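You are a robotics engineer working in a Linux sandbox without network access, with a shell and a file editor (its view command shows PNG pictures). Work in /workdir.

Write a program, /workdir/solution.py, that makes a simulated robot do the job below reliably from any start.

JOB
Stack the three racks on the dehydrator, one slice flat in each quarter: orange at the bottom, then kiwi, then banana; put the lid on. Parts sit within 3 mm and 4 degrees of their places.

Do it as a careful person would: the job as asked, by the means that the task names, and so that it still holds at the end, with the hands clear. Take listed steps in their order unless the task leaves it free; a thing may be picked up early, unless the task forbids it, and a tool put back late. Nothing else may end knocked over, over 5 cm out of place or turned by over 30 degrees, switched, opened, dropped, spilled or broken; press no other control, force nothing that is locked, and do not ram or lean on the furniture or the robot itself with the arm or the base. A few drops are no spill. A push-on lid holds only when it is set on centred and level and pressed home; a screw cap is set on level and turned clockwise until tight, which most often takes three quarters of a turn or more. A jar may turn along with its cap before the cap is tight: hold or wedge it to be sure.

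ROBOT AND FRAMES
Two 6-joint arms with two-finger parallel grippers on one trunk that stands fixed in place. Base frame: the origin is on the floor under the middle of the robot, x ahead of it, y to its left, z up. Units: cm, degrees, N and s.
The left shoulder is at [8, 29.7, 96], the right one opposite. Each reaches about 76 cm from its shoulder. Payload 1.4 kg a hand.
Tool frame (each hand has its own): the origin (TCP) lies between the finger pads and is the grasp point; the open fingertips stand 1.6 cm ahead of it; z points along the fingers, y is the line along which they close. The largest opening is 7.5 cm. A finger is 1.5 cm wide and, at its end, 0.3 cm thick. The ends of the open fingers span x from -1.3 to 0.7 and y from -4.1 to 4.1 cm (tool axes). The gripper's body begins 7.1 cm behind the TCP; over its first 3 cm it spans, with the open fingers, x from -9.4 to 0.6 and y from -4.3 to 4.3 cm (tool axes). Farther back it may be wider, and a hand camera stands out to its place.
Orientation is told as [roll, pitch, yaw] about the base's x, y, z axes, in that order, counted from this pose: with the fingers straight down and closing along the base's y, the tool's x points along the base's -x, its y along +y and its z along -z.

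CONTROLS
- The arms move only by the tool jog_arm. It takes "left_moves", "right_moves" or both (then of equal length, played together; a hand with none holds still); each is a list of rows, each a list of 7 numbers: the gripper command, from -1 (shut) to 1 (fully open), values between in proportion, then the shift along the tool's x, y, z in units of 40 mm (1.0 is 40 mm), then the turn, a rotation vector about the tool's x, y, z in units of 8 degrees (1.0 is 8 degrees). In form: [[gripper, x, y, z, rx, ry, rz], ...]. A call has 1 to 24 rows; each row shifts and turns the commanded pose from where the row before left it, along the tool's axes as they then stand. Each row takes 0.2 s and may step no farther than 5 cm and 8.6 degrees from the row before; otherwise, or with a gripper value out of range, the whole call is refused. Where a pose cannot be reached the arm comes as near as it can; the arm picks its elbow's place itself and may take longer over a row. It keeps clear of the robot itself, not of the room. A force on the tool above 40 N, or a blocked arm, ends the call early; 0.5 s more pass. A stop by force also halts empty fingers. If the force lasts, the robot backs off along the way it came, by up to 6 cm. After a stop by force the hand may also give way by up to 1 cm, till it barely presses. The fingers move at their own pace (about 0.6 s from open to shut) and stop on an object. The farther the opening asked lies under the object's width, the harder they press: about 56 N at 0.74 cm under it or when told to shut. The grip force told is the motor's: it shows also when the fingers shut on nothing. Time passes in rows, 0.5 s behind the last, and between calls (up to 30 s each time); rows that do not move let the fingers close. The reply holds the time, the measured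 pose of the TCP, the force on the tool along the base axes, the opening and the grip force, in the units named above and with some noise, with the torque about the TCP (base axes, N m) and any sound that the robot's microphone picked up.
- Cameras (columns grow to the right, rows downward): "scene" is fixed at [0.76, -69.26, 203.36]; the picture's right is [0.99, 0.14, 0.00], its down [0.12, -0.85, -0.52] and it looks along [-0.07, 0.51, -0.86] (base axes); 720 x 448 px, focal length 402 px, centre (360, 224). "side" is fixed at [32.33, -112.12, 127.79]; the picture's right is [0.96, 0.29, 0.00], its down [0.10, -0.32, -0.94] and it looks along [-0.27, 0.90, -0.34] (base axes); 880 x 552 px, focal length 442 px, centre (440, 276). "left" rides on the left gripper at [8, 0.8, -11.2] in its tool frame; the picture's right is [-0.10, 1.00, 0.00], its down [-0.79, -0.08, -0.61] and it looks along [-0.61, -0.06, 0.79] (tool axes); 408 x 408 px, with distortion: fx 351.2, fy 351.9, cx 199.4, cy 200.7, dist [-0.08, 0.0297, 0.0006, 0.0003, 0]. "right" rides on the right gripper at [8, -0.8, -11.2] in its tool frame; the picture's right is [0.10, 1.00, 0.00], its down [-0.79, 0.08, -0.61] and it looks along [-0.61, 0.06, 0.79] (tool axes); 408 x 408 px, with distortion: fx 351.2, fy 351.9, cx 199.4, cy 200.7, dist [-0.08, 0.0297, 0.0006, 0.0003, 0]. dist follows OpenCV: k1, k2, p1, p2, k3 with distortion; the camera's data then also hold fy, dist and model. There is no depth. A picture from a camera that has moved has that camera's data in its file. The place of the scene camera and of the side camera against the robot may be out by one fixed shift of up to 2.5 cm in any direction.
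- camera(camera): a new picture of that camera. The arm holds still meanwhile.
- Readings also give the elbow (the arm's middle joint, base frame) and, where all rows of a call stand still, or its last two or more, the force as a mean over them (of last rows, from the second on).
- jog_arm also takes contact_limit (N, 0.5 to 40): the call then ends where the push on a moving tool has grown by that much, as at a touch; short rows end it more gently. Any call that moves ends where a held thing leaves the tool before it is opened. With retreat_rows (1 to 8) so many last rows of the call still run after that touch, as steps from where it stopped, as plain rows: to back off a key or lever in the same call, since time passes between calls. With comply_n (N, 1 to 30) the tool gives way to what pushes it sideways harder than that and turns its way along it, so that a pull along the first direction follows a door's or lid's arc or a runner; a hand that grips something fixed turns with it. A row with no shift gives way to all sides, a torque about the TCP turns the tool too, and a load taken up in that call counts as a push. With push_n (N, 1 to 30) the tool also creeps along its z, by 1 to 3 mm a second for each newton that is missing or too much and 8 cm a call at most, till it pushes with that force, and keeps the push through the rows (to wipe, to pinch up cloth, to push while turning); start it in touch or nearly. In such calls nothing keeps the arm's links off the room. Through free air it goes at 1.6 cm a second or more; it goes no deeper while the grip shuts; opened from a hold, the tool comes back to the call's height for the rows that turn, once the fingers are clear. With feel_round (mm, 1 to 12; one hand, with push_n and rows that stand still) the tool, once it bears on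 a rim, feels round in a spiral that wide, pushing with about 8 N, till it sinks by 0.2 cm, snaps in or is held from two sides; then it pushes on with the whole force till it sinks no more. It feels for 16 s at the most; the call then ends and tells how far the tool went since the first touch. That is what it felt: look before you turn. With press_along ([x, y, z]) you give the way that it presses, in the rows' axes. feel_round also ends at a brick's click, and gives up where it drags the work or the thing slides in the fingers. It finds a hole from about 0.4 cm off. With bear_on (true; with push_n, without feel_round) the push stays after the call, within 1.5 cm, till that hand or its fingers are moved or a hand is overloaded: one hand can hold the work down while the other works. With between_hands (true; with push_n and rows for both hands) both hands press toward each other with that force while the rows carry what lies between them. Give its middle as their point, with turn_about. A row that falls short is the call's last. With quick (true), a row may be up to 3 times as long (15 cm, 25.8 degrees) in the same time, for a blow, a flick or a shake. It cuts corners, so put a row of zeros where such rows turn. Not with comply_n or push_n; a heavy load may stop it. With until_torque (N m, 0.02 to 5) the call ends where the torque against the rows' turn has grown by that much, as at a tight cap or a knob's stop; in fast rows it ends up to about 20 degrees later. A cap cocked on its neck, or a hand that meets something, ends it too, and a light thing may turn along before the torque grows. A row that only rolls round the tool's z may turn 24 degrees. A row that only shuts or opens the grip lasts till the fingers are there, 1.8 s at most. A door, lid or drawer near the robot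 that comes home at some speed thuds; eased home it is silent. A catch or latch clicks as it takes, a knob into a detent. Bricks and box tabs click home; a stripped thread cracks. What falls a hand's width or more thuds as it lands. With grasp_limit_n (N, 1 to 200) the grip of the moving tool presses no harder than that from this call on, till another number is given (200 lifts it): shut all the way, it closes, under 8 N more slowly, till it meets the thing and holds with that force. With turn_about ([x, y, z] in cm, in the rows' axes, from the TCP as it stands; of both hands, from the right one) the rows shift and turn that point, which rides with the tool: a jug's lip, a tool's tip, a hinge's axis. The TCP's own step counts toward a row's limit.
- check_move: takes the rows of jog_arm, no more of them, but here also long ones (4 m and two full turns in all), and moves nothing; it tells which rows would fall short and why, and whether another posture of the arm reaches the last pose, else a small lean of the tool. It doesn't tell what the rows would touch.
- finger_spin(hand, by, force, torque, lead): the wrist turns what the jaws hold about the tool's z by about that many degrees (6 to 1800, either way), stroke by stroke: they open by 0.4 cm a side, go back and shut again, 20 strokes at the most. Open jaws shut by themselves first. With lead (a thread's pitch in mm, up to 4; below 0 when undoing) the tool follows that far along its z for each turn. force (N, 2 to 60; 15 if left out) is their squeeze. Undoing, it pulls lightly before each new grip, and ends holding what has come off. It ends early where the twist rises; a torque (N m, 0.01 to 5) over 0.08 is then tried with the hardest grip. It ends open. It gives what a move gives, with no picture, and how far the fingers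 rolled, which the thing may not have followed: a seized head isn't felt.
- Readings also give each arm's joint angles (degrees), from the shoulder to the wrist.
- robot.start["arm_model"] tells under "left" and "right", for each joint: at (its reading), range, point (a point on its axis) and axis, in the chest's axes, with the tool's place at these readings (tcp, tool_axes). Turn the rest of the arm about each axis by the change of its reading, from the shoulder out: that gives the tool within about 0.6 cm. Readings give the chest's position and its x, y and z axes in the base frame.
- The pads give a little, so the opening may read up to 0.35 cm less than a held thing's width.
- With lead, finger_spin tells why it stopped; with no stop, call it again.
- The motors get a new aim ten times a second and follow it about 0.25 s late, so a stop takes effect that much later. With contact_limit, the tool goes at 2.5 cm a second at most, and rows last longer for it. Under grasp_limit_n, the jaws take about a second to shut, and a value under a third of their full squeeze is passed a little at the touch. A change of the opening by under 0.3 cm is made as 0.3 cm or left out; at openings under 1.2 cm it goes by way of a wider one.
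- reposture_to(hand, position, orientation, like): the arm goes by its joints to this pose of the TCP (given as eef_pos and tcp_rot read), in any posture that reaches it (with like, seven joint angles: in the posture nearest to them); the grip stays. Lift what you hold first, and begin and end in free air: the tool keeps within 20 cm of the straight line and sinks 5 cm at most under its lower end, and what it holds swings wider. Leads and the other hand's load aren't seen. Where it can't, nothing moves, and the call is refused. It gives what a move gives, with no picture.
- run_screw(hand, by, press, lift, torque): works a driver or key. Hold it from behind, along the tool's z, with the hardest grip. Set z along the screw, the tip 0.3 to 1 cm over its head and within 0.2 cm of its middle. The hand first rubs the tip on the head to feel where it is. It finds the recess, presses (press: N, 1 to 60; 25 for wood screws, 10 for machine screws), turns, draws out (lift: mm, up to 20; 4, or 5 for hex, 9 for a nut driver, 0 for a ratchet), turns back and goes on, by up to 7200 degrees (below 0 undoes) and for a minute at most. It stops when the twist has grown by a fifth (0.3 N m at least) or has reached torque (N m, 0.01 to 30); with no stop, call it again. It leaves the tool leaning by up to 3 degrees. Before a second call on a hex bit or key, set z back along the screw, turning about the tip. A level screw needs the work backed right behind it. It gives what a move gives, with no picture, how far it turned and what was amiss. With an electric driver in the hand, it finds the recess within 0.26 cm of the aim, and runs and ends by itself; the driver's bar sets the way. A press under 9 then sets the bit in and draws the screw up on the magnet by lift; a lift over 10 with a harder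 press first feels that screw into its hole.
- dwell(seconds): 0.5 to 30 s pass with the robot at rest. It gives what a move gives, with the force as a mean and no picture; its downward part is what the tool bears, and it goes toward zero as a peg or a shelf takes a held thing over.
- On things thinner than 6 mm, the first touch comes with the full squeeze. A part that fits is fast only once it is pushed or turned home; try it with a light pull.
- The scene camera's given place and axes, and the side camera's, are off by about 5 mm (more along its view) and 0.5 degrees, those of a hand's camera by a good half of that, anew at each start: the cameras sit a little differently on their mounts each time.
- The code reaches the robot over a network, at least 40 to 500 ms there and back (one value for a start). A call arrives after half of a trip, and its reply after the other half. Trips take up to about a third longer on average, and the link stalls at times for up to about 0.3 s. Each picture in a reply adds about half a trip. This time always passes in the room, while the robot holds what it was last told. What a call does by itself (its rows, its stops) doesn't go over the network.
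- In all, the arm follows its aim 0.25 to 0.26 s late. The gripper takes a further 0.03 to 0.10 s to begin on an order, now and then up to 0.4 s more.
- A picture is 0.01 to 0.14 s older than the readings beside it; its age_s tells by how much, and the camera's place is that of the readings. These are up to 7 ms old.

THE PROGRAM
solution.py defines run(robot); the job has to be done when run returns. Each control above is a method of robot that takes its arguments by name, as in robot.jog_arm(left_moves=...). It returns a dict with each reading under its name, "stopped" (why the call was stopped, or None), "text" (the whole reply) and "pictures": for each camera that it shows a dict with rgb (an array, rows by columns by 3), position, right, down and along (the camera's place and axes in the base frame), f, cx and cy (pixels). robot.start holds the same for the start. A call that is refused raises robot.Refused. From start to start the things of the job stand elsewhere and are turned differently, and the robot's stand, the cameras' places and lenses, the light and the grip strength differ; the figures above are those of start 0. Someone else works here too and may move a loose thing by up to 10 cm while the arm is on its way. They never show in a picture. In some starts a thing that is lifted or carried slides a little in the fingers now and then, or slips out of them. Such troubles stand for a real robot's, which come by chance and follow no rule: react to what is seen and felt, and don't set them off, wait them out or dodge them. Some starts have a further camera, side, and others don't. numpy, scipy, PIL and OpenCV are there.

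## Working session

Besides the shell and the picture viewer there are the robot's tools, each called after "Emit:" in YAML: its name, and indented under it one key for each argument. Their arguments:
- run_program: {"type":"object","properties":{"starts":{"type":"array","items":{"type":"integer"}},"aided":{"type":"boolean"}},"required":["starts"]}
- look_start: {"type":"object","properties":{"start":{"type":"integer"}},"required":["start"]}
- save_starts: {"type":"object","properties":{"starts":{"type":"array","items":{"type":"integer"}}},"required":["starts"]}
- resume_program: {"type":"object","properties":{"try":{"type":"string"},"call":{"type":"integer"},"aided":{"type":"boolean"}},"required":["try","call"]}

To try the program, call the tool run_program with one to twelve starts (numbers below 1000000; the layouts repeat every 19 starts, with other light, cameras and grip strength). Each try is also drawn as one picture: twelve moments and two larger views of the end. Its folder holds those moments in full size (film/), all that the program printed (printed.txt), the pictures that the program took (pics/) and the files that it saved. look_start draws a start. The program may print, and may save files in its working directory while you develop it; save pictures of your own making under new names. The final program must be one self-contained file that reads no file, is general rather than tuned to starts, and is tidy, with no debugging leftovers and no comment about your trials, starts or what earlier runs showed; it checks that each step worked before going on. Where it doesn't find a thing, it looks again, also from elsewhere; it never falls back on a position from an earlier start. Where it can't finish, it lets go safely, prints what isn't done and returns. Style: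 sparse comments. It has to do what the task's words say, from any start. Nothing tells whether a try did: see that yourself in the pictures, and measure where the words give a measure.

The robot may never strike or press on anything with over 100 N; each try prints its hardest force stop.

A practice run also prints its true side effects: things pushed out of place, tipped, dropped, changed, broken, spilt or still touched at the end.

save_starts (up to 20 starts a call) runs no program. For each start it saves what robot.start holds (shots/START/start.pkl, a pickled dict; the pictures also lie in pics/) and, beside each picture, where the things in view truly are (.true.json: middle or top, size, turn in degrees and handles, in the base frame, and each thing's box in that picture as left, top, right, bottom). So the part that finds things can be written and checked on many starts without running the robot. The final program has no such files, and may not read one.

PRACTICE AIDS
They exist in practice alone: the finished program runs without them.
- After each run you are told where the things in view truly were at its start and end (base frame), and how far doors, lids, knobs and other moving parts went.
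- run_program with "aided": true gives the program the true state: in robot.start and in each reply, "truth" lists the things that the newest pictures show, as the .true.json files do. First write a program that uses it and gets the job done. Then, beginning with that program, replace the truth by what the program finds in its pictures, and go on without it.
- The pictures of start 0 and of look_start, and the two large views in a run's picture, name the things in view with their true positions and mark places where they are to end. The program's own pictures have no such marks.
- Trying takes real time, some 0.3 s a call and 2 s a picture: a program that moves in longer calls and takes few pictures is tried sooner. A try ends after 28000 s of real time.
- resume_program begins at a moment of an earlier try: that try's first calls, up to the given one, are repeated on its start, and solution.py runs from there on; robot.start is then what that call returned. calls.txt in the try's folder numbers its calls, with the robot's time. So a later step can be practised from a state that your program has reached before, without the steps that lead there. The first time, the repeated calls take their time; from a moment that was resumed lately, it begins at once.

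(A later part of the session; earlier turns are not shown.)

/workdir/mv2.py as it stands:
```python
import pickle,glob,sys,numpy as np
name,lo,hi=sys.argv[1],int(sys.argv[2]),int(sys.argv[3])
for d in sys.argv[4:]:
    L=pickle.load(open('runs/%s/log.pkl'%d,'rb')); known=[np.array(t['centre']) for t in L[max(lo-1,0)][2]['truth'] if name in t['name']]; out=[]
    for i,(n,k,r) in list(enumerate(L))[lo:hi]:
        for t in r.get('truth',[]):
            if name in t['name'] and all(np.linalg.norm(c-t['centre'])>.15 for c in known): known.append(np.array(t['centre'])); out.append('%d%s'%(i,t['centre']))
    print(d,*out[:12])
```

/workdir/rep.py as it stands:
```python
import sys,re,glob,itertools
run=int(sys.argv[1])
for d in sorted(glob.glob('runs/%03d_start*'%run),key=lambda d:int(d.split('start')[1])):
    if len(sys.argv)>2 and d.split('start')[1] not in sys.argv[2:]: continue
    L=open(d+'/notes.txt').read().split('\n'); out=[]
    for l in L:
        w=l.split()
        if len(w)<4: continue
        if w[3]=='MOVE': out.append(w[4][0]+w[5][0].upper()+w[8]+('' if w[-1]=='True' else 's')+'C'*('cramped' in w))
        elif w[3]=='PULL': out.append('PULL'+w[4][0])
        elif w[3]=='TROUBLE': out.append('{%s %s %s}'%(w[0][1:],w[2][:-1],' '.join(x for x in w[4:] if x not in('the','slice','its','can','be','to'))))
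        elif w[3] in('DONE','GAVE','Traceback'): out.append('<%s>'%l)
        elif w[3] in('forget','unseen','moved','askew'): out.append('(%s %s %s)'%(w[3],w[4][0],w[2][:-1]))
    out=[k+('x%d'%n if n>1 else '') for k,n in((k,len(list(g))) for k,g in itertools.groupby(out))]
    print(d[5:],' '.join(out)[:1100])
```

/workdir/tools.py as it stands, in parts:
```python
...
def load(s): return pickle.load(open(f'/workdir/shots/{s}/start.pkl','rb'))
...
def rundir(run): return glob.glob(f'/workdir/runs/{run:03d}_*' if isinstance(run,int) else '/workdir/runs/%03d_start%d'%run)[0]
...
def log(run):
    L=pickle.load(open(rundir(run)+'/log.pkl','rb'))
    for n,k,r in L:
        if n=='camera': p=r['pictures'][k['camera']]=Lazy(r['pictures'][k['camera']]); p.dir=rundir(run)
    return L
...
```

Emit:
run_program:
  starts: [0,1,2,3,5,6,7,8,9,10,13,14]
  aided: true

```text
start 0: the program ran to its end; ended at 268 s after 138 calls; force stops 0; side effects: none; picture: runs/030_start0/film.png
truly, at the start (base frame, cm): dehydrator base middle [49.5, 28.6, 78.2], turned 95.0 degrees; drying rack middle [44.2, 48.3, 76.0], turned -81.0 degrees; orange slice middle [55.4, 11.0, 75.0], turned 97.0 degrees; orange slice middle [56.3, 3.7, 75.0], turned 147.0 degrees; orange slice middle [57.2, -3.7, 75.0], turned -163.0 degrees; orange slice middle [69.5, -11.7, 74.5], turned -106.0 degrees; drying rack middle [65.8, 59.0, 76.0], turned -84.0 degrees; kiwi slice middle [48.4, 10.2, 75.0], turned 97.0 degrees; kiwi slice middle [49.3, 2.8, 75.0], turned 147.0 degrees; kiwi slice middle [50.2, -4.5, 75.0], turned -163.0 degrees; kiwi slice middle [51.2, -11.9, 75.0], turned -113.0 degrees; drying rack middle [40.6, 77.7, 76.0], turned -77.0 degrees; banana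 slice middle [40.7, 6.4, 75.1], turned 14.0 degrees; banana slice middle [41.4, 0.5, 75.1], turned 44.0 degrees; banana slice middle [44.3, -5.3, 75.1], turned -163.0 degrees; banana slice middle [45.2, -12.6, 75.1], turned -113.0 degrees
truly, at the end (base frame, cm): dehydrator base middle [49.5, 28.6, 78.2], turned 95.0 degrees; drying rack middle [48.9, 34.4, 84.5], turned -149.0 degrees; orange slice middle [55.4, 11.0, 75.0], turned 97.0 degrees; orange slice middle [56.3, 3.7, 75.0], turned 147.0 degrees; orange slice middle [57.2, -3.7, 75.0], turned -163.0 degrees; orange slice middle [69.5, -11.7, 74.5], turned -106.0 degrees; drying rack middle [65.8, 59.0, 76.0], turned -84.0 degrees; kiwi slice middle [48.4, 10.2, 75.0], turned 97.0 degrees; kiwi slice middle [49.3, 2.8, 75.0], turned 147.0 degrees; kiwi slice middle [50.2, -4.5, 75.0], turned -163.0 degrees; kiwi slice middle [51.2, -11.9, 75.0], turned -113.0 degrees; drying rack middle [40.6, 77.7, 76.0], turned -77.0 degrees; banana slice middle [40.7, 6.4, 75.1], turned 14.0 degrees; banana slice middle [41.4, 0.5, 75.1], turned 44.0 degrees; banana slice middle [44.3, -5.3, 75.1], turned -163.0 degrees; banana slice middle [45.2, -12.6, 75.1], turned -113.0 degrees
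gave up the dehydrator on top cannot be seen

start 1: the program ran to its end; ended at 277 s after 137 calls; force stops 0; side effects: none; picture: runs/030_start1/film.png
truly, at the start (base frame, cm): dehydrator base middle [50.6, 27.7, 78.2], turned -89.0 degrees; drying rack middle [48.6, 51.5, 76.0], turned -94.0 degrees; orange slice middle [56.1, 9.2, 75.0], turned 87.0 degrees; orange slice middle [55.8, 1.8, 75.0], turned 137.0 degrees; orange slice middle [55.4, -5.6, 75.0], turned -173.0 degrees; orange slice middle [55.0, -13.0, 75.0], turned -123.0 degrees; drying rack middle [72.8, 58.5, 76.0], turned -177.0 degrees; kiwi slice middle [49.1, 9.6, 75.0], turned 87.0 degrees; kiwi slice middle [48.8, 2.2, 75.0], turned 137.0 degrees; kiwi slice middle [48.4, -5.2, 75.0], turned -173.0 degrees; kiwi slice middle [48.0, -12.6, 75.0], turned -123.0 degrees; drying rack middle [49.1, 74.2, 76.0], turned -15.0 degrees; banana slice middle [43.2, 9.9, 75.1], turned 87.0 degrees; banana slice middle [42.8, 2.5, 75.1], turned 137.0 degrees; banana slice middle [42.4, -4.9, 75.1], turned -173.0 degrees; banana slice middle [42.0, -12.3, 75.1], turned -123.0 degrees
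truly, at the end (base frame, cm): dehydrator base middle [50.6, 27.7, 78.2], turned -89.0 degrees; drying rack middle [50.7, 30.9, 84.2], turned -91.0 degrees; orange slice middle [56.1, 9.2, 75.0], turned 87.0 degrees; orange slice middle [55.8, 1.8, 75.0], turned 137.0 degrees; orange slice middle [55.4, -5.6, 75.0], turned -173.0 degrees; orange slice middle [55.0, -13.0, 75.0], turned -123.0 degrees; drying rack middle [72.8, 58.5, 76.0], turned -177.0 degrees; kiwi slice middle [49.1, 9.6, 75.0], turned 87.0 degrees; kiwi slice middle [48.8, 2.2, 75.0], turned 137.0 degrees; kiwi slice middle [48.4, -5.2, 75.0], turned -173.0 degrees; kiwi slice middle [48.0, -12.6, 75.0], turned -123.0 degrees; drying rack middle [49.1, 74.2, 76.0], turned -15.0 degrees; banana slice middle [43.2, 9.9, 75.1], turned 87.0 degrees; banana slice middle [42.8, 2.5, 75.1], turned 137.0 degrees; banana slice middle [42.4, -4.9, 75.1], turned -173.0 degrees; banana slice middle [42.0, -12.3, 75.1], turned -123.0 degrees
gave up the dehydrator on top cannot be seen

start 2: the program ran to its end; ended at 268 s after 142 calls; force stops 0; side effects: none; picture: runs/030_start2/film.png
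truly, at the start (base frame, cm): dehydrator base middle [38.4, 40.6, 78.2], turned -48.0 degrees; drying rack middle [21.3, 57.2, 76.0], turned -62.0 degrees; orange slice middle [50.5, 27.2, 75.0], turned 122.0 degrees; orange slice middle [54.4, 20.9, 75.0], turned 172.0 degrees; orange slice middle [58.3, 14.6, 75.0], turned -138.0 degrees; orange slice middle [62.1, 8.3, 75.0], turned -88.0 degrees; drying rack middle [40.4, 68.1, 76.0], turned 39.0 degrees; kiwi slice middle [44.6, 23.5, 75.0], turned 122.0 degrees; kiwi slice middle [48.4, 17.2, 75.0], turned 172.0 degrees; kiwi slice middle [52.3, 10.9, 75.0], turned -138.0 degrees; kiwi slice middle [56.2, 4.6, 75.0], turned -88.0 degrees; drying rack middle [10.2, 79.5, 76.0], turned 106.0 degrees; banana slice middle [39.4, 20.4, 75.1], turned 122.0 degrees; banana slice middle [43.3, 14.1, 75.1], turned 172.0 degrees; banana slice middle [47.2, 7.8, 75.1], turned -138.0 degrees; banana slice middle [51.1, 1.5, 75.1], turned -88.0 degrees
truly, at the end (base frame, cm): dehydrator base middle [38.4, 40.6, 78.2], turned -48.0 degrees; drying rack middle [21.3, 57.2, 76.0], turned -62.0 degrees; orange slice middle [50.5, 27.2, 75.0], turned 122.0 degrees; orange slice middle [54.4, 20.9, 75.0], turned 172.0 degrees; orange slice middle [58.3, 14.6, 75.0], turned -138.0 degrees; orange slice middle [62.1, 8.3, 75.0], turned -88.0 degrees; drying rack middle [40.4, 68.1, 76.0], turned 39.0 degrees; kiwi slice middle [44.6, 23.5, 75.0], turned 122.0 degrees; kiwi slice middle [48.4, 17.2, 75.0], turned 172.0 degrees; kiwi slice middle [52.3, 10.9, 75.0], turned -138.0 degrees; kiwi slice middle [56.2, 4.6, 75.0], turned -88.0 degrees; drying rack middle [38.3, 44.8, 84.5], turned 48.0 degrees; banana slice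 middle [39.4, 20.4, 75.1], turned 122.0 degrees; banana slice middle [43.3, 14.1, 75.1], turned 172.0 degrees; banana slice middle [47.2, 7.8, 75.1], turned -138.0 degrees; banana slice middle [51.1, 1.5, 75.1], turned -88.0 degrees
gave up the dehydrator on top cannot be seen

start 3: the program ran to its end; ended at 961 s after 538 calls; force stops 0; side effects: none; picture: runs/030_start3/film.png
truly, at the start (base frame, cm): dehydrator base middle [55.7, 9.7, 78.2], turned 179.0 degrees; drying rack middle [48.6, 34.1, 76.0], turned -99.0 degrees; orange slice middle [56.1, -8.2, 75.0], turned 90.0 degrees; orange slice middle [56.1, -15.6, 75.0], turned 140.0 degrees; orange slice middle [56.1, -23.0, 75.0], turned -170.0 degrees; orange slice middle [56.1, -30.4, 75.0], turned -120.0 degrees; drying rack middle [72.0, 34.9, 76.0], turned 167.0 degrees; kiwi slice middle [49.1, -8.2, 75.0], turned 90.0 degrees; kiwi slice middle [49.1, -15.6, 75.0], turned 140.0 degrees; kiwi slice middle [49.1, -23.0, 75.0], turned -170.0 degrees; kiwi slice middle [49.1, -30.4, 75.0], turned -120.0 degrees; drying rack middle [53.5, 60.7, 76.0], turned 144.0 degrees; banana slice middle [43.1, -8.2, 75.1], turned 90.0 degrees; banana slice middle [43.1, -15.6, 75.1], turned 140.0 degrees; banana slice middle [43.1, -23.0, 75.1], turned -170.0 degrees; banana slice middle [41.0, -31.9, 75.1], turned 151.0 degrees
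truly, at the end (base frame, cm): dehydrator base middle [64.0, 9.3, 78.2], turned 179.0 degrees; drying rack middle [63.9, 9.4, 83.8], turned -91.0 degrees; orange slice middle [56.1, -8.2, 75.0], turned 90.0 degrees; orange slice middle [56.1, -15.6, 75.0], turned 140.0 degrees; orange slice middle [56.1, -23.0, 75.0], turned -170.0 degrees; orange slice middle [56.1, -30.4, 75.0], turned -120.0 degrees; drying rack middle [75.3, 31.2, 76.0], turned 162.0 degrees; kiwi slice middle [49.1, -8.2, 75.0], turned 90.0 degrees; kiwi slice middle [49.1, -15.6, 75.0], turned 140.0 degrees; kiwi slice middle [49.1, -23.0, 75.0], turned -170.0 degrees; kiwi slice middle [49.1, -30.4, 75.0], turned -120.0 degrees; drying rack middle [76.2, 31.7, 80.0], turned 158.0 degrees; banana slice middle [43.1, -8.2, 75.1], turned 90.0 degrees; banana slice middle [43.1, -15.6, 75.1], turned 140.0 degrees; banana slice middle [43.1, -23.0, 75.1], turned -170.0 degrees; banana slice middle [41.0, -31.9, 75.1], turned 151.0 degrees
gave up no rack was found

start 5: the program ran to its end; ended at 258 s after 138 calls; force stops 0; side effects: none; picture: runs/030_start5/film.png
truly, at the start (base frame, cm): dehydrator base middle [44.5, 38.1, 78.2], turned -112.0 degrees; drying rack middle [46.8, 61.3, 76.0], turned -99.0 degrees; orange slice middle [45.8, 20.4, 75.0], turned 79.0 degrees; orange slice middle [44.4, 13.2, 75.0], turned 129.0 degrees; orange slice middle [43.0, 5.9, 75.0], turned 179.0 degrees; orange slice middle [50.8, -6.6, 74.5], turned 113.0 degrees; drying rack middle [70.3, 64.1, 76.0], turned 12.0 degrees; kiwi slice middle [38.9, 21.8, 75.0], turned 79.0 degrees; kiwi slice middle [37.5, 14.5, 75.0], turned 129.0 degrees; kiwi slice middle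 [36.1, 7.2, 75.0], turned 179.0 degrees; kiwi slice middle [34.7, 0.0, 75.0], turned -131.0 degrees; drying rack middle [48.8, 84.8, 76.0], turned -169.0 degrees; banana slice middle [33.1, 22.9, 75.1], turned 79.0 degrees; banana slice middle [31.7, 15.6, 75.1], turned 129.0 degrees; banana slice middle [30.2, 8.4, 75.1], turned 179.0 degrees; banana slice middle [28.8, 1.1, 75.1], turned -131.0 degrees
truly, at the end (base frame, cm): dehydrator base middle [44.5, 38.1, 78.2], turned -112.0 degrees; drying rack middle [44.6, 38.7, 84.2], turned -111.0 degrees; orange slice middle [45.8, 20.4, 75.0], turned 79.0 degrees; orange slice middle [44.4, 13.2, 75.0], turned 129.0 degrees; orange slice middle [43.0, 5.9, 75.0], turned 179.0 degrees; orange slice middle [50.8, -6.6, 74.5], turned 113.0 degrees; drying rack middle [70.3, 64.1, 76.0], turned 12.0 degrees; kiwi slice middle [38.9, 21.8, 75.0], turned 79.0 degrees; kiwi slice middle [37.5, 14.5, 75.0], turned 129.0 degrees; kiwi slice middle [36.1, 7.2, 75.0], turned 179.0 degrees; kiwi slice middle [34.7, 0.0, 75.0], turned -131.0 degrees; drying rack middle [48.8, 84.8, 76.0], turned -169.0 degrees; banana slice middle [33.1, 22.9, 75.1], turned 79.0 degrees; banana slice middle [31.7, 15.6, 75.1], turned 129.0 degrees; banana slice middle [30.2, 8.4, 75.1], turned 179.0 degrees; banana slice middle [28.8, 1.1, 75.1], turned -131.0 degrees
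gave up the dehydrator on top cannot be seen

start 6: the program ran to its end; ended at 252 s after 136 calls; force stops 0; side effects: none; picture: runs/030_start6/film.png
truly, at the start (base frame, cm): dehydrator base middle [53.6, 19.1, 78.2], turned -82.0 degrees; drying rack middle [47.8, 40.6, 76.0], turned -86.0 degrees; orange slice middle [57.2, 1.4, 75.0], turned 92.0 degrees; orange slice middle [57.5, -6.0, 75.0], turned 142.0 degrees; orange slice middle [57.7, -13.3, 75.0], turned -168.0 degrees; orange slice middle [58.0, -20.7, 75.0], turned -118.0 degrees; drying rack middle [72.1, 43.9, 76.0], turned 17.0 degrees; kiwi slice middle [50.2, 1.2, 75.0], turned 92.0 degrees; kiwi slice middle [50.5, -6.2, 75.0], turned 142.0 degrees; kiwi slice middle [50.7, -13.6, 75.0], turned -168.0 degrees; kiwi slice middle [51.0, -21.0, 75.0], turned -118.0 degrees; drying rack middle [46.9, 62.8, 76.0], turned -101.0 degrees; banana slice middle [44.2, 1.0, 75.1], turned 92.0 degrees; banana slice middle [44.5, -6.4, 75.1], turned 142.0 degrees; banana slice middle [44.7, -13.8, 75.1], turned -168.0 degrees; banana slice middle [45.0, -21.2, 75.1], turned -118.0 degrees
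truly, at the end (base frame, cm): dehydrator base middle [53.6, 19.1, 78.2], turned -82.0 degrees; drying rack middle [47.8, 40.6, 76.0], turned -86.0 degrees; orange slice middle [57.2, 1.4, 75.0], turned 92.0 degrees; orange slice middle [57.5, -6.0, 75.0], turned 142.0 degrees; orange slice middle [57.7, -13.3, 75.0], turned -168.0 degrees; orange slice middle [58.0, -20.7, 75.0], turned -118.0 degrees; drying rack middle [72.1, 43.9, 76.0], turned 17.0 degrees; kiwi slice middle [50.2, 1.2, 75.0], turned 92.0 degrees; kiwi slice middle [50.5, -6.2, 75.0], turned 142.0 degrees; kiwi slice middle [50.7, -13.6, 75.0], turned -168.0 degrees; kiwi slice middle [51.0, -21.0, 75.0], turned -118.0 degrees; drying rack middle [54.7, 23.5, 84.5], turned -165.0 degrees; banana slice middle [44.2, 1.0, 75.1], turned 92.0 degrees; banana slice middle [44.5, -6.4, 75.1], turned 142.0 degrees; banana slice middle [44.7, -13.8, 75.1], turned -168.0 degrees; banana slice middle [45.0, -21.2, 75.1], turned -118.0 degrees
gave up the dehydrator on top cannot be seen

start 7: the program ran to its end; ended at 253 s after 139 calls; force stops 0; side effects: none; picture: runs/030_start7/film.png
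truly, at the start (base frame, cm): dehydrator base middle [55.0, 19.4, 78.2], turned -98.0 degrees; drying rack middle [53.1, 42.4, 76.0], turned -23.0 degrees; orange slice middle [56.0, 3.1, 75.0], turned 79.0 degrees; orange slice middle [54.5, -4.1, 75.0], turned 129.0 degrees; orange slice middle [53.1, -11.4, 75.0], turned 179.0 degrees; orange slice middle [60.8, -21.7, 74.5], turned -1.0 degrees; drying rack middle [76.8, 43.2, 76.0], turned -98.0 degrees; kiwi slice middle [49.1, 4.5, 75.0], turned 79.0 degrees; kiwi slice middle [47.7, -2.8, 75.0], turned 129.0 degrees; kiwi slice middle [46.2, -10.0, 75.0], turned 179.0 degrees; kiwi slice middle [44.8, -17.3, 75.0], turned -131.0 degrees; drying rack middle [59.4, 64.4, 76.0], turned -97.0 degrees; banana slice middle [43.0, 7.5, 75.1], turned 60.0 degrees; banana slice middle [41.6, 0.6, 75.1], turned -97.0 degrees; banana slice middle [40.4, -8.9, 75.1], turned 179.0 degrees; banana slice middle [38.9, -16.1, 75.1], turned -131.0 degrees
truly, at the end (base frame, cm): dehydrator base middle [55.0, 19.4, 78.2], turned -98.0 degrees; drying rack middle [55.4, 23.0, 84.5], turned -85.0 degrees; orange slice middle [56.0, 3.1, 75.0], turned 79.0 degrees; orange slice middle [54.5, -4.1, 75.0], turned 129.0 degrees; orange slice middle [53.1, -11.4, 75.0], turned 179.0 degrees; orange slice middle [60.8, -21.7, 74.5], turned -1.0 degrees; drying rack middle [76.8, 43.2, 76.0], turned -98.0 degrees; kiwi slice middle [49.1, 4.5, 75.0], turned 79.0 degrees; kiwi slice middle [47.7, -2.8, 75.0], turned 129.0 degrees; kiwi slice middle [46.2, -10.0, 75.0], turned 179.0 degrees; kiwi slice middle [44.8, -17.3, 75.0], turned -131.0 degrees; drying rack middle [59.4, 64.4, 76.0], turned -97.0 degrees; banana slice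 middle [43.0, 7.5, 75.1], turned 60.0 degrees; banana slice middle [41.6, 0.6, 75.1], turned -97.0 degrees; banana slice middle [40.4, -8.9, 75.1], turned 179.0 degrees; banana slice middle [38.9, -16.1, 75.1], turned -131.0 degrees
gave up the dehydrator on top cannot be seen

start 8: the program ran to its end; ended at 288 s after 138 calls; force stops 0; side effects: none; picture: runs/030_start8/film.png
truly, at the start (base frame, cm): dehydrator base middle [40.3, 38.2, 78.2], turned -96.0 degrees; drying rack middle [42.1, 60.9, 76.0], turned -106.0 degrees; orange slice middle [47.8, 19.5, 75.0], turned 83.0 degrees; orange slice middle [46.9, 12.2, 75.0], turned 133.0 degrees; orange slice middle [46.0, 4.9, 75.0], turned -177.0 degrees; orange slice middle [45.1, -2.5, 75.0], turned -127.0 degrees; drying rack middle [64.8, 57.6, 76.0], turned -105.0 degrees; kiwi slice middle [40.8, 20.4, 75.0], turned 83.0 degrees; kiwi slice middle [39.9, 13.1, 75.0], turned 133.0 degrees; kiwi slice middle [39.0, 5.7, 75.0], turned -177.0 degrees; kiwi slice middle [38.1, -1.6, 75.0], turned -127.0 degrees; drying rack middle [52.8, 88.7, 76.0], turned 146.0 degrees; banana slice middle [34.9, 21.1, 75.1], turned 83.0 degrees; banana slice middle [34.0, 13.8, 75.1], turned 133.0 degrees; banana slice middle [31.2, 8.8, 75.1], turned -100.0 degrees; banana slice middle [32.2, -0.9, 75.1], turned -127.0 degrees
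truly, at the end (base frame, cm): dehydrator base middle [40.3, 38.2, 78.2], turned -96.0 degrees; drying rack middle [41.6, 41.4, 84.5], turned -97.0 degrees; orange slice middle [47.8, 19.5, 75.0], turned 83.0 degrees; orange slice middle [46.9, 12.2, 75.0], turned 133.0 degrees; orange slice middle [46.0, 4.9, 75.0], turned -177.0 degrees; orange slice middle [45.1, -2.5, 75.0], turned -127.0 degrees; drying rack middle [64.8, 57.6, 76.0], turned -105.0 degrees; kiwi slice middle [40.8, 20.4, 75.0], turned 83.0 degrees; kiwi slice middle [39.9, 13.1, 75.0], turned 133.0 degrees; kiwi slice middle [39.0, 5.7, 75.0], turned -177.0 degrees; kiwi slice middle [38.1, -1.6, 75.0], turned -127.0 degrees; drying rack middle [52.8, 88.7, 76.0], turned 146.0 degrees; banana slice middle [34.9, 21.1, 75.1], turned 83.0 degrees; banana slice middle [34.0, 13.8, 75.1], turned 133.0 degrees; banana slice middle [31.2, 8.8, 75.1], turned -100.0 degrees; banana slice middle [32.2, -0.9, 75.1], turned -127.0 degrees
gave up the dehydrator on top cannot be seen

start 9: the program ran to its end; ended at 293 s after 139 calls; force stops 0; side effects: none; picture: runs/030_start9/film.png
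truly, at the start (base frame, cm): dehydrator base middle [40.5, 39.8, 78.2], turned -90.0 degrees; drying rack middle [43.2, 60.3, 76.0], turned -98.0 degrees; orange slice middle [46.3, 20.5, 75.0], turned 79.0 degrees; orange slice middle [44.9, 13.2, 75.0], turned 129.0 degrees; orange slice middle [43.6, 5.9, 75.0], turned 179.0 degrees; orange slice middle [42.2, -1.3, 75.0], turned -131.0 degrees; drying rack middle [64.8, 63.0, 76.0], turned -98.0 degrees; kiwi slice middle [39.4, 21.8, 75.0], turned 79.0 degrees; kiwi slice middle [38.1, 14.5, 75.0], turned 129.0 degrees; kiwi slice middle [36.7, 7.2, 75.0], turned 179.0 degrees; kiwi slice middle [35.3, -0.1, 75.0], turned -131.0 degrees; drying rack middle [45.1, 81.2, 76.0], turned -99.0 degrees; banana slice middle [33.5, 22.9, 75.1], turned 79.0 degrees; banana slice middle [32.2, 15.6, 75.1], turned 129.0 degrees; banana slice middle [30.8, 8.3, 75.1], turned 179.0 degrees; banana slice middle [29.4, 1.0, 75.1], turned -131.0 degrees
truly, at the end (base frame, cm): dehydrator base middle [40.5, 39.7, 78.2], turned -90.0 degrees; drying rack middle [41.0, 41.4, 84.5], turned -90.0 degrees; orange slice middle [46.3, 20.5, 75.0], turned 79.0 degrees; orange slice middle [44.9, 13.2, 75.0], turned 129.0 degrees; orange slice middle [43.6, 5.9, 75.0], turned 179.0 degrees; orange slice middle [42.2, -1.3, 75.0], turned -131.0 degrees; drying rack middle [64.8, 63.0, 76.0], turned -98.0 degrees; kiwi slice middle [39.4, 21.8, 75.0], turned 79.0 degrees; kiwi slice middle [38.1, 14.5, 75.0], turned 129.0 degrees; kiwi slice middle [36.7, 7.2, 75.0], turned 179.0 degrees; kiwi slice middle [35.3, -0.1, 75.0], turned -131.0 degrees; drying rack middle [45.1, 81.2, 76.0], turned -99.0 degrees; banana slice middle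 [33.5, 22.9, 75.1], turned 79.0 degrees; banana slice middle [32.2, 15.6, 75.1], turned 129.0 degrees; banana slice middle [30.8, 8.3, 75.1], turned 179.0 degrees; dehydrator lid middle [65.5, 7.8, 75.9], turned 176.0 degrees
gave up the dehydrator on top cannot be seen

start 10: the program ran to its end; ended at 299 s after 144 calls; force stops 0; side effects: none; picture: runs/030_start10/film.png
truly, at the start (base frame, cm): dehydrator base middle [55.4, 7.8, 78.2], turned -81.0 degrees; drying rack middle [49.2, 34.2, 76.0], turned -96.0 degrees; orange slice middle [55.2, -9.3, 75.0], turned 87.0 degrees; orange slice middle [54.8, -16.6, 75.0], turned 137.0 degrees; orange slice middle [54.4, -24.0, 75.0], turned -173.0 degrees; orange slice middle [54.0, -31.4, 75.0], turned -123.0 degrees; drying rack middle [72.2, 32.1, 76.0], turned -88.0 degrees; kiwi slice middle [48.3, -8.9, 75.0], turned 87.0 degrees; kiwi slice middle [47.8, -16.2, 75.0], turned 137.0 degrees; kiwi slice middle [47.4, -23.6, 75.0], turned -173.0 degrees; kiwi slice middle [47.0, -31.0, 75.0], turned -123.0 degrees; drying rack middle [52.2, 58.2, 76.0], turned -134.0 degrees; banana slice middle [42.3, -8.5, 75.1], turned 87.0 degrees; banana slice middle [39.6, -17.8, 75.1], turned 58.0 degrees; banana slice middle [41.4, -23.3, 75.1], turned -173.0 degrees; banana slice middle [40.5, -28.5, 75.1], turned -97.0 degrees
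truly, at the end (base frame, cm): dehydrator base middle [55.4, 7.8, 78.2], turned -81.0 degrees; drying rack middle [49.2, 34.2, 76.0], turned -96.0 degrees; orange slice middle [55.2, -9.3, 75.0], turned 87.0 degrees; orange slice middle [54.8, -16.6, 75.0], turned 137.0 degrees; orange slice middle [54.4, -24.0, 75.0], turned -173.0 degrees; orange slice middle [54.0, -31.4, 75.0], turned -123.0 degrees; drying rack middle [72.2, 32.1, 76.0], turned -88.0 degrees; kiwi slice middle [48.3, -8.9, 75.0], turned 87.0 degrees; kiwi slice middle [47.8, -16.2, 75.0], turned 137.0 degrees; kiwi slice middle [47.4, -23.6, 75.0], turned -173.0 degrees; kiwi slice middle [47.0, -31.0, 75.0], turned -123.0 degrees; drying rack middle [56.0, 10.4, 84.5], turned -169.0 degrees; banana slice middle [42.3, -8.5, 75.1], turned 87.0 degrees; banana slice middle [39.6, -17.8, 75.1], turned 58.0 degrees; banana slice middle [41.4, -23.3, 75.1], turned -173.0 degrees; banana slice middle [40.5, -28.5, 75.1], turned -97.0 degrees
gave up the dehydrator on top cannot be seen

start 13: the program ran to its end; ended at 258 s after 136 calls; force stops 0; side effects: none; picture: runs/030_start13/film.png
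truly, at the start (base frame, cm): dehydrator base middle [40.8, 37.3, 78.2], turned -99.0 degrees; drying rack middle [41.0, 58.1, 76.0], turned -92.0 degrees; orange slice middle [46.7, 19.7, 75.0], turned 85.0 degrees; orange slice middle [46.1, 12.3, 75.0], turned 135.0 degrees; orange slice middle [45.4, 4.9, 75.0], turned -175.0 degrees; orange slice middle [46.2, -3.6, 75.0], turned -155.0 degrees; drying rack middle [63.2, 63.6, 76.0], turned -99.0 degrees; kiwi slice middle [39.7, 20.3, 75.0], turned 85.0 degrees; kiwi slice middle [39.1, 12.9, 75.0], turned 135.0 degrees; kiwi slice middle [38.5, 5.6, 75.0], turned -175.0 degrees; kiwi slice middle [37.8, -1.8, 75.0], turned -125.0 degrees; drying rack middle [43.6, 78.7, 76.0], turned -94.0 degrees; banana slice middle [33.8, 20.8, 75.1], turned 85.0 degrees; banana slice middle [33.1, 13.4, 75.1], turned 135.0 degrees; banana slice middle [32.5, 6.1, 75.1], turned -175.0 degrees; banana slice middle [31.9, -1.3, 75.1], turned -125.0 degrees
truly, at the end (base frame, cm): dehydrator base middle [40.8, 37.3, 78.2], turned -99.0 degrees; drying rack middle [41.3, 40.7, 84.2], turned -99.0 degrees; orange slice middle [46.7, 19.7, 75.0], turned 85.0 degrees; orange slice middle [46.1, 12.3, 75.0], turned 135.0 degrees; orange slice middle [45.4, 4.9, 75.0], turned -175.0 degrees; orange slice middle [46.2, -3.6, 75.0], turned -155.0 degrees; drying rack middle [63.2, 63.6, 76.0], turned -99.0 degrees; kiwi slice middle [39.7, 20.3, 75.0], turned 85.0 degrees; kiwi slice middle [39.1, 12.9, 75.0], turned 135.0 degrees; kiwi slice middle [38.5, 5.6, 75.0], turned -175.0 degrees; kiwi slice middle [37.8, -1.8, 75.0], turned -125.0 degrees; drying rack middle [43.6, 78.7, 76.0], turned -94.0 degrees; banana slice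 middle [33.8, 20.8, 75.1], turned 85.0 degrees; banana slice middle [33.1, 13.4, 75.1], turned 135.0 degrees; banana slice middle [32.5, 6.1, 75.1], turned -175.0 degrees; banana slice middle [31.9, -1.3, 75.1], turned -125.0 degrees
gave up the dehydrator on top cannot be seen

start 14: the program ran to its end; ended at 470 s after 257 calls; force stops 0; side effects: none; picture: runs/030_start14/film.png
truly, at the start (base frame, cm): dehydrator base middle [55.0, 11.9, 78.2], turned 1.0 degrees; drying rack middle [50.8, 35.0, 76.0], turned -98.0 degrees; orange slice middle [53.9, -13.0, 75.0], turned 131.0 degrees; orange slice middle [52.7, -20.3, 75.0], turned -179.0 degrees; orange slice middle [51.6, -27.6, 75.0], turned -129.0 degrees; drying rack middle [74.9, 34.9, 76.0], turned 81.0 degrees; kiwi slice middle [48.1, -4.6, 75.0], turned 81.0 degrees; kiwi slice middle [46.9, -11.9, 75.0], turned 131.0 degrees; kiwi slice middle [45.8, -19.2, 75.0], turned -179.0 degrees; kiwi slice middle [44.7, -26.6, 75.0], turned -129.0 degrees; drying rack middle [56.1, 54.7, 76.0], turned -99.0 degrees; banana slice middle [42.1, -3.7, 75.1], turned 81.0 degrees; banana slice middle [41.0, -11.0, 75.1], turned 131.0 degrees; banana slice middle [39.9, -18.3, 75.1], turned -179.0 degrees; banana slice middle [38.8, -25.7, 75.1], turned -129.0 degrees; dehydrator lid middle [74.0, -23.0, 75.9], turned 88.0 degrees
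truly, at the end (base frame, cm): dehydrator base middle [55.0, 11.9, 78.2], turned 1.0 degrees; drying rack middle [55.0, 12.0, 83.8], turned -180.0 degrees; orange slice middle [54.6, -17.9, 75.0], turned 126.0 degrees; orange slice middle [52.3, -22.8, 75.0], turned 170.0 degrees; orange slice middle [51.5, -28.2, 75.0], turned -129.0 degrees; drying rack middle [55.1, 11.9, 87.1], turned 0.0 degrees; kiwi slice middle [48.1, -4.6, 75.0], turned 81.0 degrees; kiwi slice middle [46.9, -11.9, 75.0], turned 131.0 degrees; kiwi slice middle [45.8, -19.3, 75.0], turned -179.0 degrees; kiwi slice middle [44.7, -26.6, 75.0], turned -129.0 degrees; drying rack middle [59.1, -6.7, 77.6], turned -177.0 degrees; banana slice middle [42.1, -3.7, 75.1], turned 81.0 degrees; banana slice middle [41.0, -11.0, 75.1], turned 131.0 degrees; banana slice middle [39.9, -18.3, 75.1], turned -179.0 degrees; banana slice middle [38.8, -25.7, 75.1], turned -129.0 degrees; dehydrator lid middle [74.0, -23.0, 75.9], turned 88.0 degrees
gave up the rack is out of reach
```

```bash
cd /workdir && python3 rep.py 30 3 14 | cut -c1-900; grep -h INJECT runs/030_start*/notes.txt | cut -c1-80; python3 - <<'E'
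from tools import *
for s in (0,1,2,3,5,6,7,8,9,10,13,14):
    L=pickle.load(open(rundir((30,s))+'/log.pkl','rb')); T=[r['truth'] for n,k,r in L if r.get('truth')][-1]
    print(s,[(t['centre'][2],t['tilt']) for t in T if 'rack' in t['name']],end='; ')
E
```

```text
030_start3 (moved d p3) (moved d p8) rL36 {89 p30 INJECT 6.9 [1.2 6.77 4.41]} {89 p30 injected} {98 p34 dehydrator on top cannot seen} {106 p38 dehydrator on top cannot seen} rL36 PULLb rL40 {182 p61 left hand fell short} rL40 (unseen r p66) {193 p66 rack lies elsewhere} PULLr (unseen r p84) {230 p84 rack lies elsewhere} PULLr (unseen r p102) {266 p102 rack lies elsewhere} PULLr (unseen r p120) {302 p120 rack lies elsewhere} PULLr (unseen r p138) {338 p138 rack lies elsewhere} PULLr (unseen r p156) {374 p156 rack lies elsewhere} PULLr (unseen r p174) {411 p174 rack lies elsewhere} {537 p230 no rack was found} <[537 959 p230] GAVE UP no rack was found>
030_start14 rL24 {69 p26 left arm was stopped on way} rL20 rL28 {115 p34 INJECT 5.3 [1.94 4.76 7.46]} {115 p34 injected} {124 p38 rack on top cannot seen} {132 p42 rack on top cannot seen} PULLr rL28 {239 p85 rack is out of reach} {242 p86 rack is out of reach} {244 p87 rack is out of reach} {246 p88 rack is out of reach} {248 p89 rack is out of reach} {250 p90 rack is out of reach} {252 p91 rack is out of reach} {254 p92 rack is out of reach} {256 p93 rack is out of reach} <[256 462 p93] GAVE UP the rack is out of reach>
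[72 171 p26] TROUBLE INJECT 5.7 [0.05 5.6  4.37]
[71 174 p26] TROUBLE INJECT 3.7 [0.54 3.54 4.44]
[77 190 p27] TROUBLE INJECT 2.9 [1.47 2.36 4.27]
[70 160 p26] TROUBLE INJECT 3.9 [ 3.83 -0.32  4.43]
[115 234 p34] TROUBLE INJECT 5.3 [1.94 4.76 7.46]
[76 171 p26] TROUBLE INJECT 4.5 [2.93 3.24 4.36]
[89 203 p30] TROUBLE INJECT 6.9 [1.2  6.77 4.41]
[72 162 p26] TROUBLE INJECT 1.3 [1.2  0.03 4.37]
[70 164 p26] TROUBLE INJECT 4.4 [1.66 4.02 4.27]
[73 164 p26] TROUBLE INJECT 3.9 [3.73 0.1  4.32]
[72 177 p26] TROUBLE INJECT 3.6 [ 3.39 -0.81  4.46]
[73 180 p26] TROUBLE INJECT 2.3 [0.8  1.98 4.38]
0 [(84.5, 0), (76.0, 0), (76.0, 0)]; 1 [(84.2, 3), (76.0, 0), (76.0, 0)]; 2 [(76.0, 0), (76.0, 0), (84.5, 0)]; 3 [(83.8, 0), (76.0, 0), (80.0, 7)]; 5 [(84.2, 2), (76.0, 0), (76.0, 0)]; 6 [(76.0, 0), (76.0, 0), (84.5, 0)]; 7 [(84.5, 0), (76.0, 0), (76.0, 0)]; 8 [(84.5, 0), (76.0, 0), (76.0, 0)]; 9 [(84.5, 0), (76.0, 0), (76.0, 0)]; 10 [(76.0, 0), (76.0, 0), (84.5, 0)]; 13 [(84.2, 3), (76.0, 0), (76.0, 0)]; 14 [(83.8, 0), (87.1, 0), (77.6, 1)]; 
```

View /workdir/runs/030_start14/film.png

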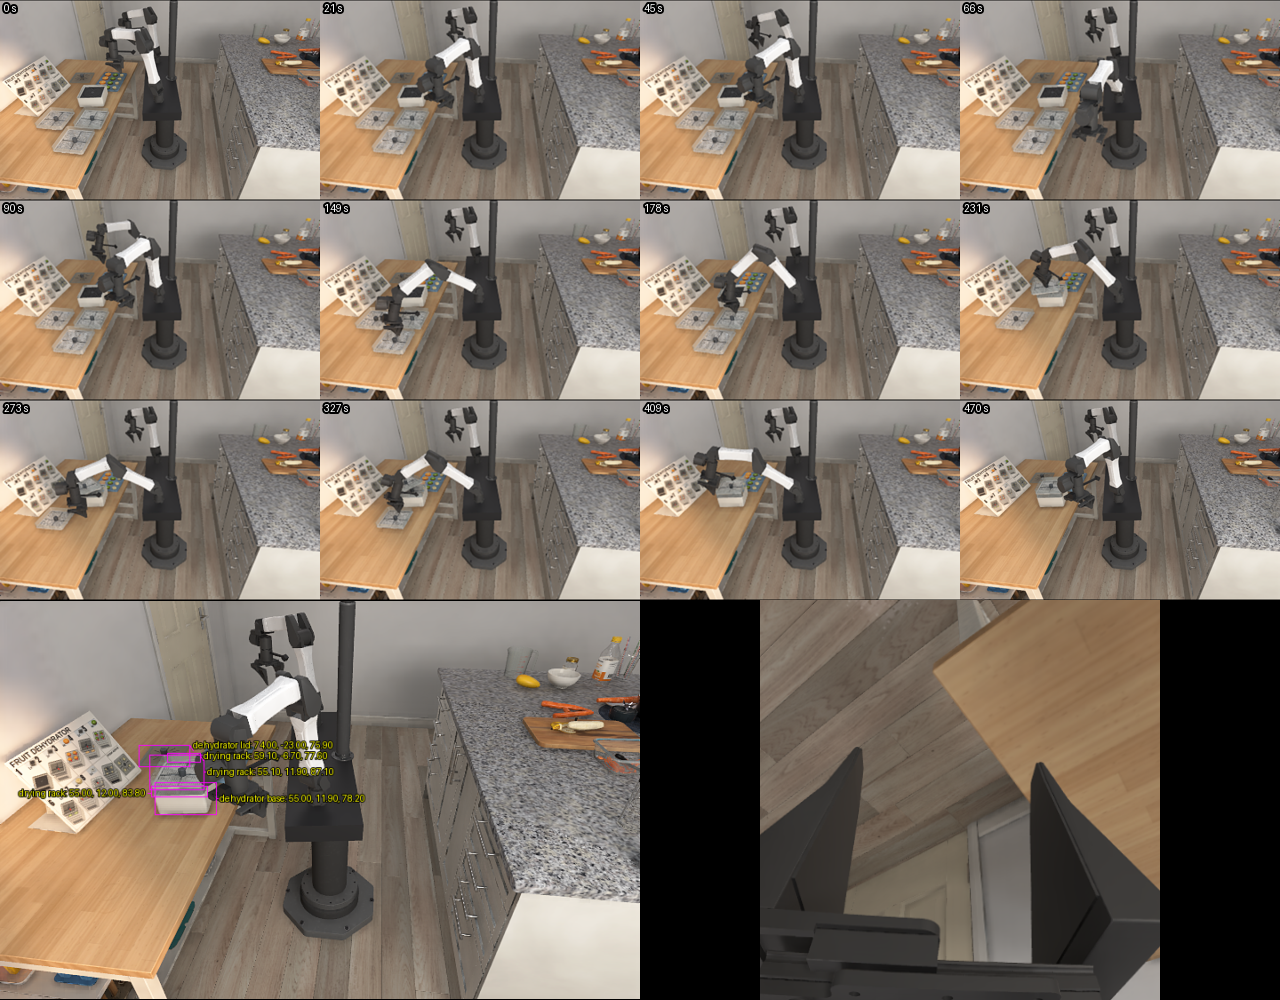

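```bash
cd /workdir && grep -H -B2 " lost " runs/02[6-9]_start*/notes.txt runs/030_start14/notes.txt | grep -E " lost |STOP" | sed 's/runs\///; s/notes.txt//' | cut -c1-150 | tail -40
```

```text
027_start11/:[290 526 p72] lost rack [50.06 50.75 93.84]
027_start12/-[63 121 p25] STOP stopped in row 6 (left hand): the held thing left the tool; the commanded pose is now the measured one
027_start12/:[65 123 p25] lost rack [55.67 24.77 86.26]
028_start33/:[471 785 p97] lost rack [60.69 33.91 93.56]
028_start35/-[476 768 p106] STOP stopped in row 12 (left hand): the held thing left the tool; the commanded pose is now the measured one
028_start35/:[479 770 p106] lost lid [47.33  4.74 99.56]
029_start29/:[495 872 p100] lost banana [56.93 11.95 96.44]
030_start14/-[69 159 p26] STOP stopped in row 4 (left hand): the held thing left the tool; the commanded pose is now the measured one
030_start14/:[73 163 p26] lost rack [55.72 54.37 83.67]
030_start14/:[115 234 p34] lost rack [55.89 16.46 91.57]
```

```bash
cd /workdir && python3 mv2.py base 0 600 030_start3 028_start3 029_start31 029_start51 | cut -c1-500; awk -F'[][ ]' '$2>=106 && $2<=200' runs/030_start3/notes.txt | cut -c1-170 | grep -v -E "ck$|pinch"
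```

```text
030_start3 7[61.9, 9.4, 78.3] 8[64.0, 9.3, 78.2]
028_start3
029_start31 3[51.0, 2.1, 78.2] 4[50.7, 2.1, 78.3] 5[48.1, 1.9, 78.2]
029_start51 5[36.3, 36.0, 78.2]
[106 226 p38] TROUBLE the dehydrator on top cannot be seen
[138 270 p54] MOVE rack left 5.28 lean 36 [48.32 34.   74.12] to [63.72  9.03 81.92]  True
[140 274 p55] seen rack [-0.3  0.   0.   0.   0.  -0. ] err[-2. -2. -1.] t0
[143 279 p55] at grasp [-0.   0.7  0.3 -0.   0.1 -0.1] lag [ 1.6  0.1  1.  -0.1  0.1 -0.3] F [-2.0, 0.2, 0.6]
[148 288 p56] load 1.00 547 [ 0.5  1.  -0.4 -0.   0.1 -0.3] err[-3. -2.  1.] t1 27.60
[152 293 p56] lower [-1.3  0.2 -1.6 -0.2 -0.1  0. ] 0.21 F [1.2, 0.3, -0.5]
[153 295 p56] lower [-1.4 -0.6 -0.6  0.  -0.4  0. ] 0.13 F [-1.4, -0.4, 2.6]
[154 295 p57] load 0.99 547 [-0.   0.1 -0.   0.1  0.1 -0.1] err[-4. -2.  0.] t0 27.40
[154 295 p57] sits [ 0.05 -0.1   0.13] [0.09 0.1  0.17 0.16] T[64.1, 9.2, 83.8] 89 t0 T[64.0, 9.3, 78.2] 89 t0
[154 295 p57] PULL base [-3.32  1.12  0.  ] [63.69  9.07 81.25] T[64.0, 9.3, 78.2] 89 t0
[155 296 p57] haul [-0.25 -0.08  0.09] [ 0.8 -2.  -1.7 -0.1 -0.8  0. ] [4.9, -1.2, 1.0]
[156 297 p57] haul [-0.24  0.13  0.21] [ 1.  -0.2 -3.3 -0.3 -1.4  0.2] [6.3, -1.4, -0.3]
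[157 298 p57] haul [-0.31  0.13  0.3 ] [ 0.9 -0.5 -4.4 -0.6 -1.7  0.4] [5.8, -1.6, -0.7]
[158 299 p57] haul [-0.38  0.29  0.59] [ 0.4  0.5 -7.5 -0.5 -1.5  0.3] [6.4, -2.7, -1.4]
[160 301 p58] load 0.99 548 [-0.   0.  -0.1  0.2 -0.   0.1] err[-3. -2.  0.] t1 26.80
[160 301 p58] drawn [-0.23  0.25  0.  ] [63.47  9.32 81.25] T[64.0, 9.3, 78.2] 89 t0
[164 305 p59] sits [ 0.09 -0.25  0.09] [0.07 0.07 0.1  0.1 ] T[63.9, 9.4, 83.8] 89 t0 T[64.0, 9.3, 78.2] 89 t0
[166 306 p60] MOVE rack left 1.71 lean 40 [71.8  34.75 74.3 ] to [63.53  9.13 85.4 ]  True
[168 312 p61] seen rack [-0.5 -0.3 -0.5 -0.2  0.  -0.2] err[-2. -3. -1.] t0
[182 329 p61] TROUBLE the left hand fell short
[185 334 p62] MOVE rack left -0.26 lean 40 [71.8  34.72 74.31] to [63.56  9.2  85.41]  True
[193 348 p66] TROUBLE the rack lies elsewhere
```

```bash
cd /workdir && cat mv2.py; cat > mv3.py <<'E'
from tools import *
import glob
n=0
for d in sorted(glob.glob('runs/0[23]*_start*')):
    try: L=pickle.load(open(d+'/log.pkl','rb'))
    except Exception: continue
    T=[(i,r['truth']) for i,(a,k,r) in enumerate(L) if r.get('truth')]
    if len(T)<60 or L[0][2]['time']>0: continue
    n+=1
    for name in ('base','tray'):
        B=[(i,t['centre']) for i,TT in T for t in TT if name in t['name']]
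        if B and np.hypot(*(np.array(B[0][1])-B[-1][1])[:2])>1:
            k=next(i for i,c in B if np.hypot(*(np.array(B[0][1])-c)[:2])>.5)
            print(d[5:],name,k,B[0][1],B[-1][1])
print(n)
E
python3 mv3.py; grep -l haul runs/*/notes.txt | tr '\n' ' '
```

```text
import pickle,glob,sys,numpy as np
name,lo,hi=sys.argv[1],int(sys.argv[2]),int(sys.argv[3])
for d in sys.argv[4:]:
    L=pickle.load(open('runs/%s/log.pkl'%d,'rb')); known=[np.array(t['centre']) for t in L[max(lo-1,0)][2]['truth'] if name in t['name']]; out=[]
    for i,(n,k,r) in list(enumerate(L))[lo:hi]:
        for t in r.get('truth',[]):
            if name in t['name'] and all(np.linalg.norm(c-t['centre'])>.15 for c in known): known.append(np.array(t['centre'])); out.append('%d%s'%(i,t['centre']))
    print(d,*out[:12])
026_start11 base 5 [35.7, 37.0, 78.2] [41.3, 36.1, 78.2]
027_start12 base 97 [56.8, 2.7, 78.2] [54.2, 2.6, 78.2]
027_start3 base 7 [55.7, 9.7, 78.2] [46.6, 9.4, 78.2]
028_start19 base 8 [49.5, 28.6, 78.2] [55.1, 29.4, 78.2]
028_start31 base 87 [56.8, 2.7, 78.2] [53.9, 2.5, 78.2]
029_start31 base 3 [56.8, 2.7, 78.2] [48.1, 1.9, 78.2]
029_start51 base 5 [40.8, 37.3, 78.2] [36.3, 36.1, 78.2]
030_start3 base 7 [55.7, 9.7, 78.2] [64.0, 9.3, 78.2]
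93
runs/027_start12/notes.txt runs/028_start31/notes.txt runs/030_start3/notes.txt 
```

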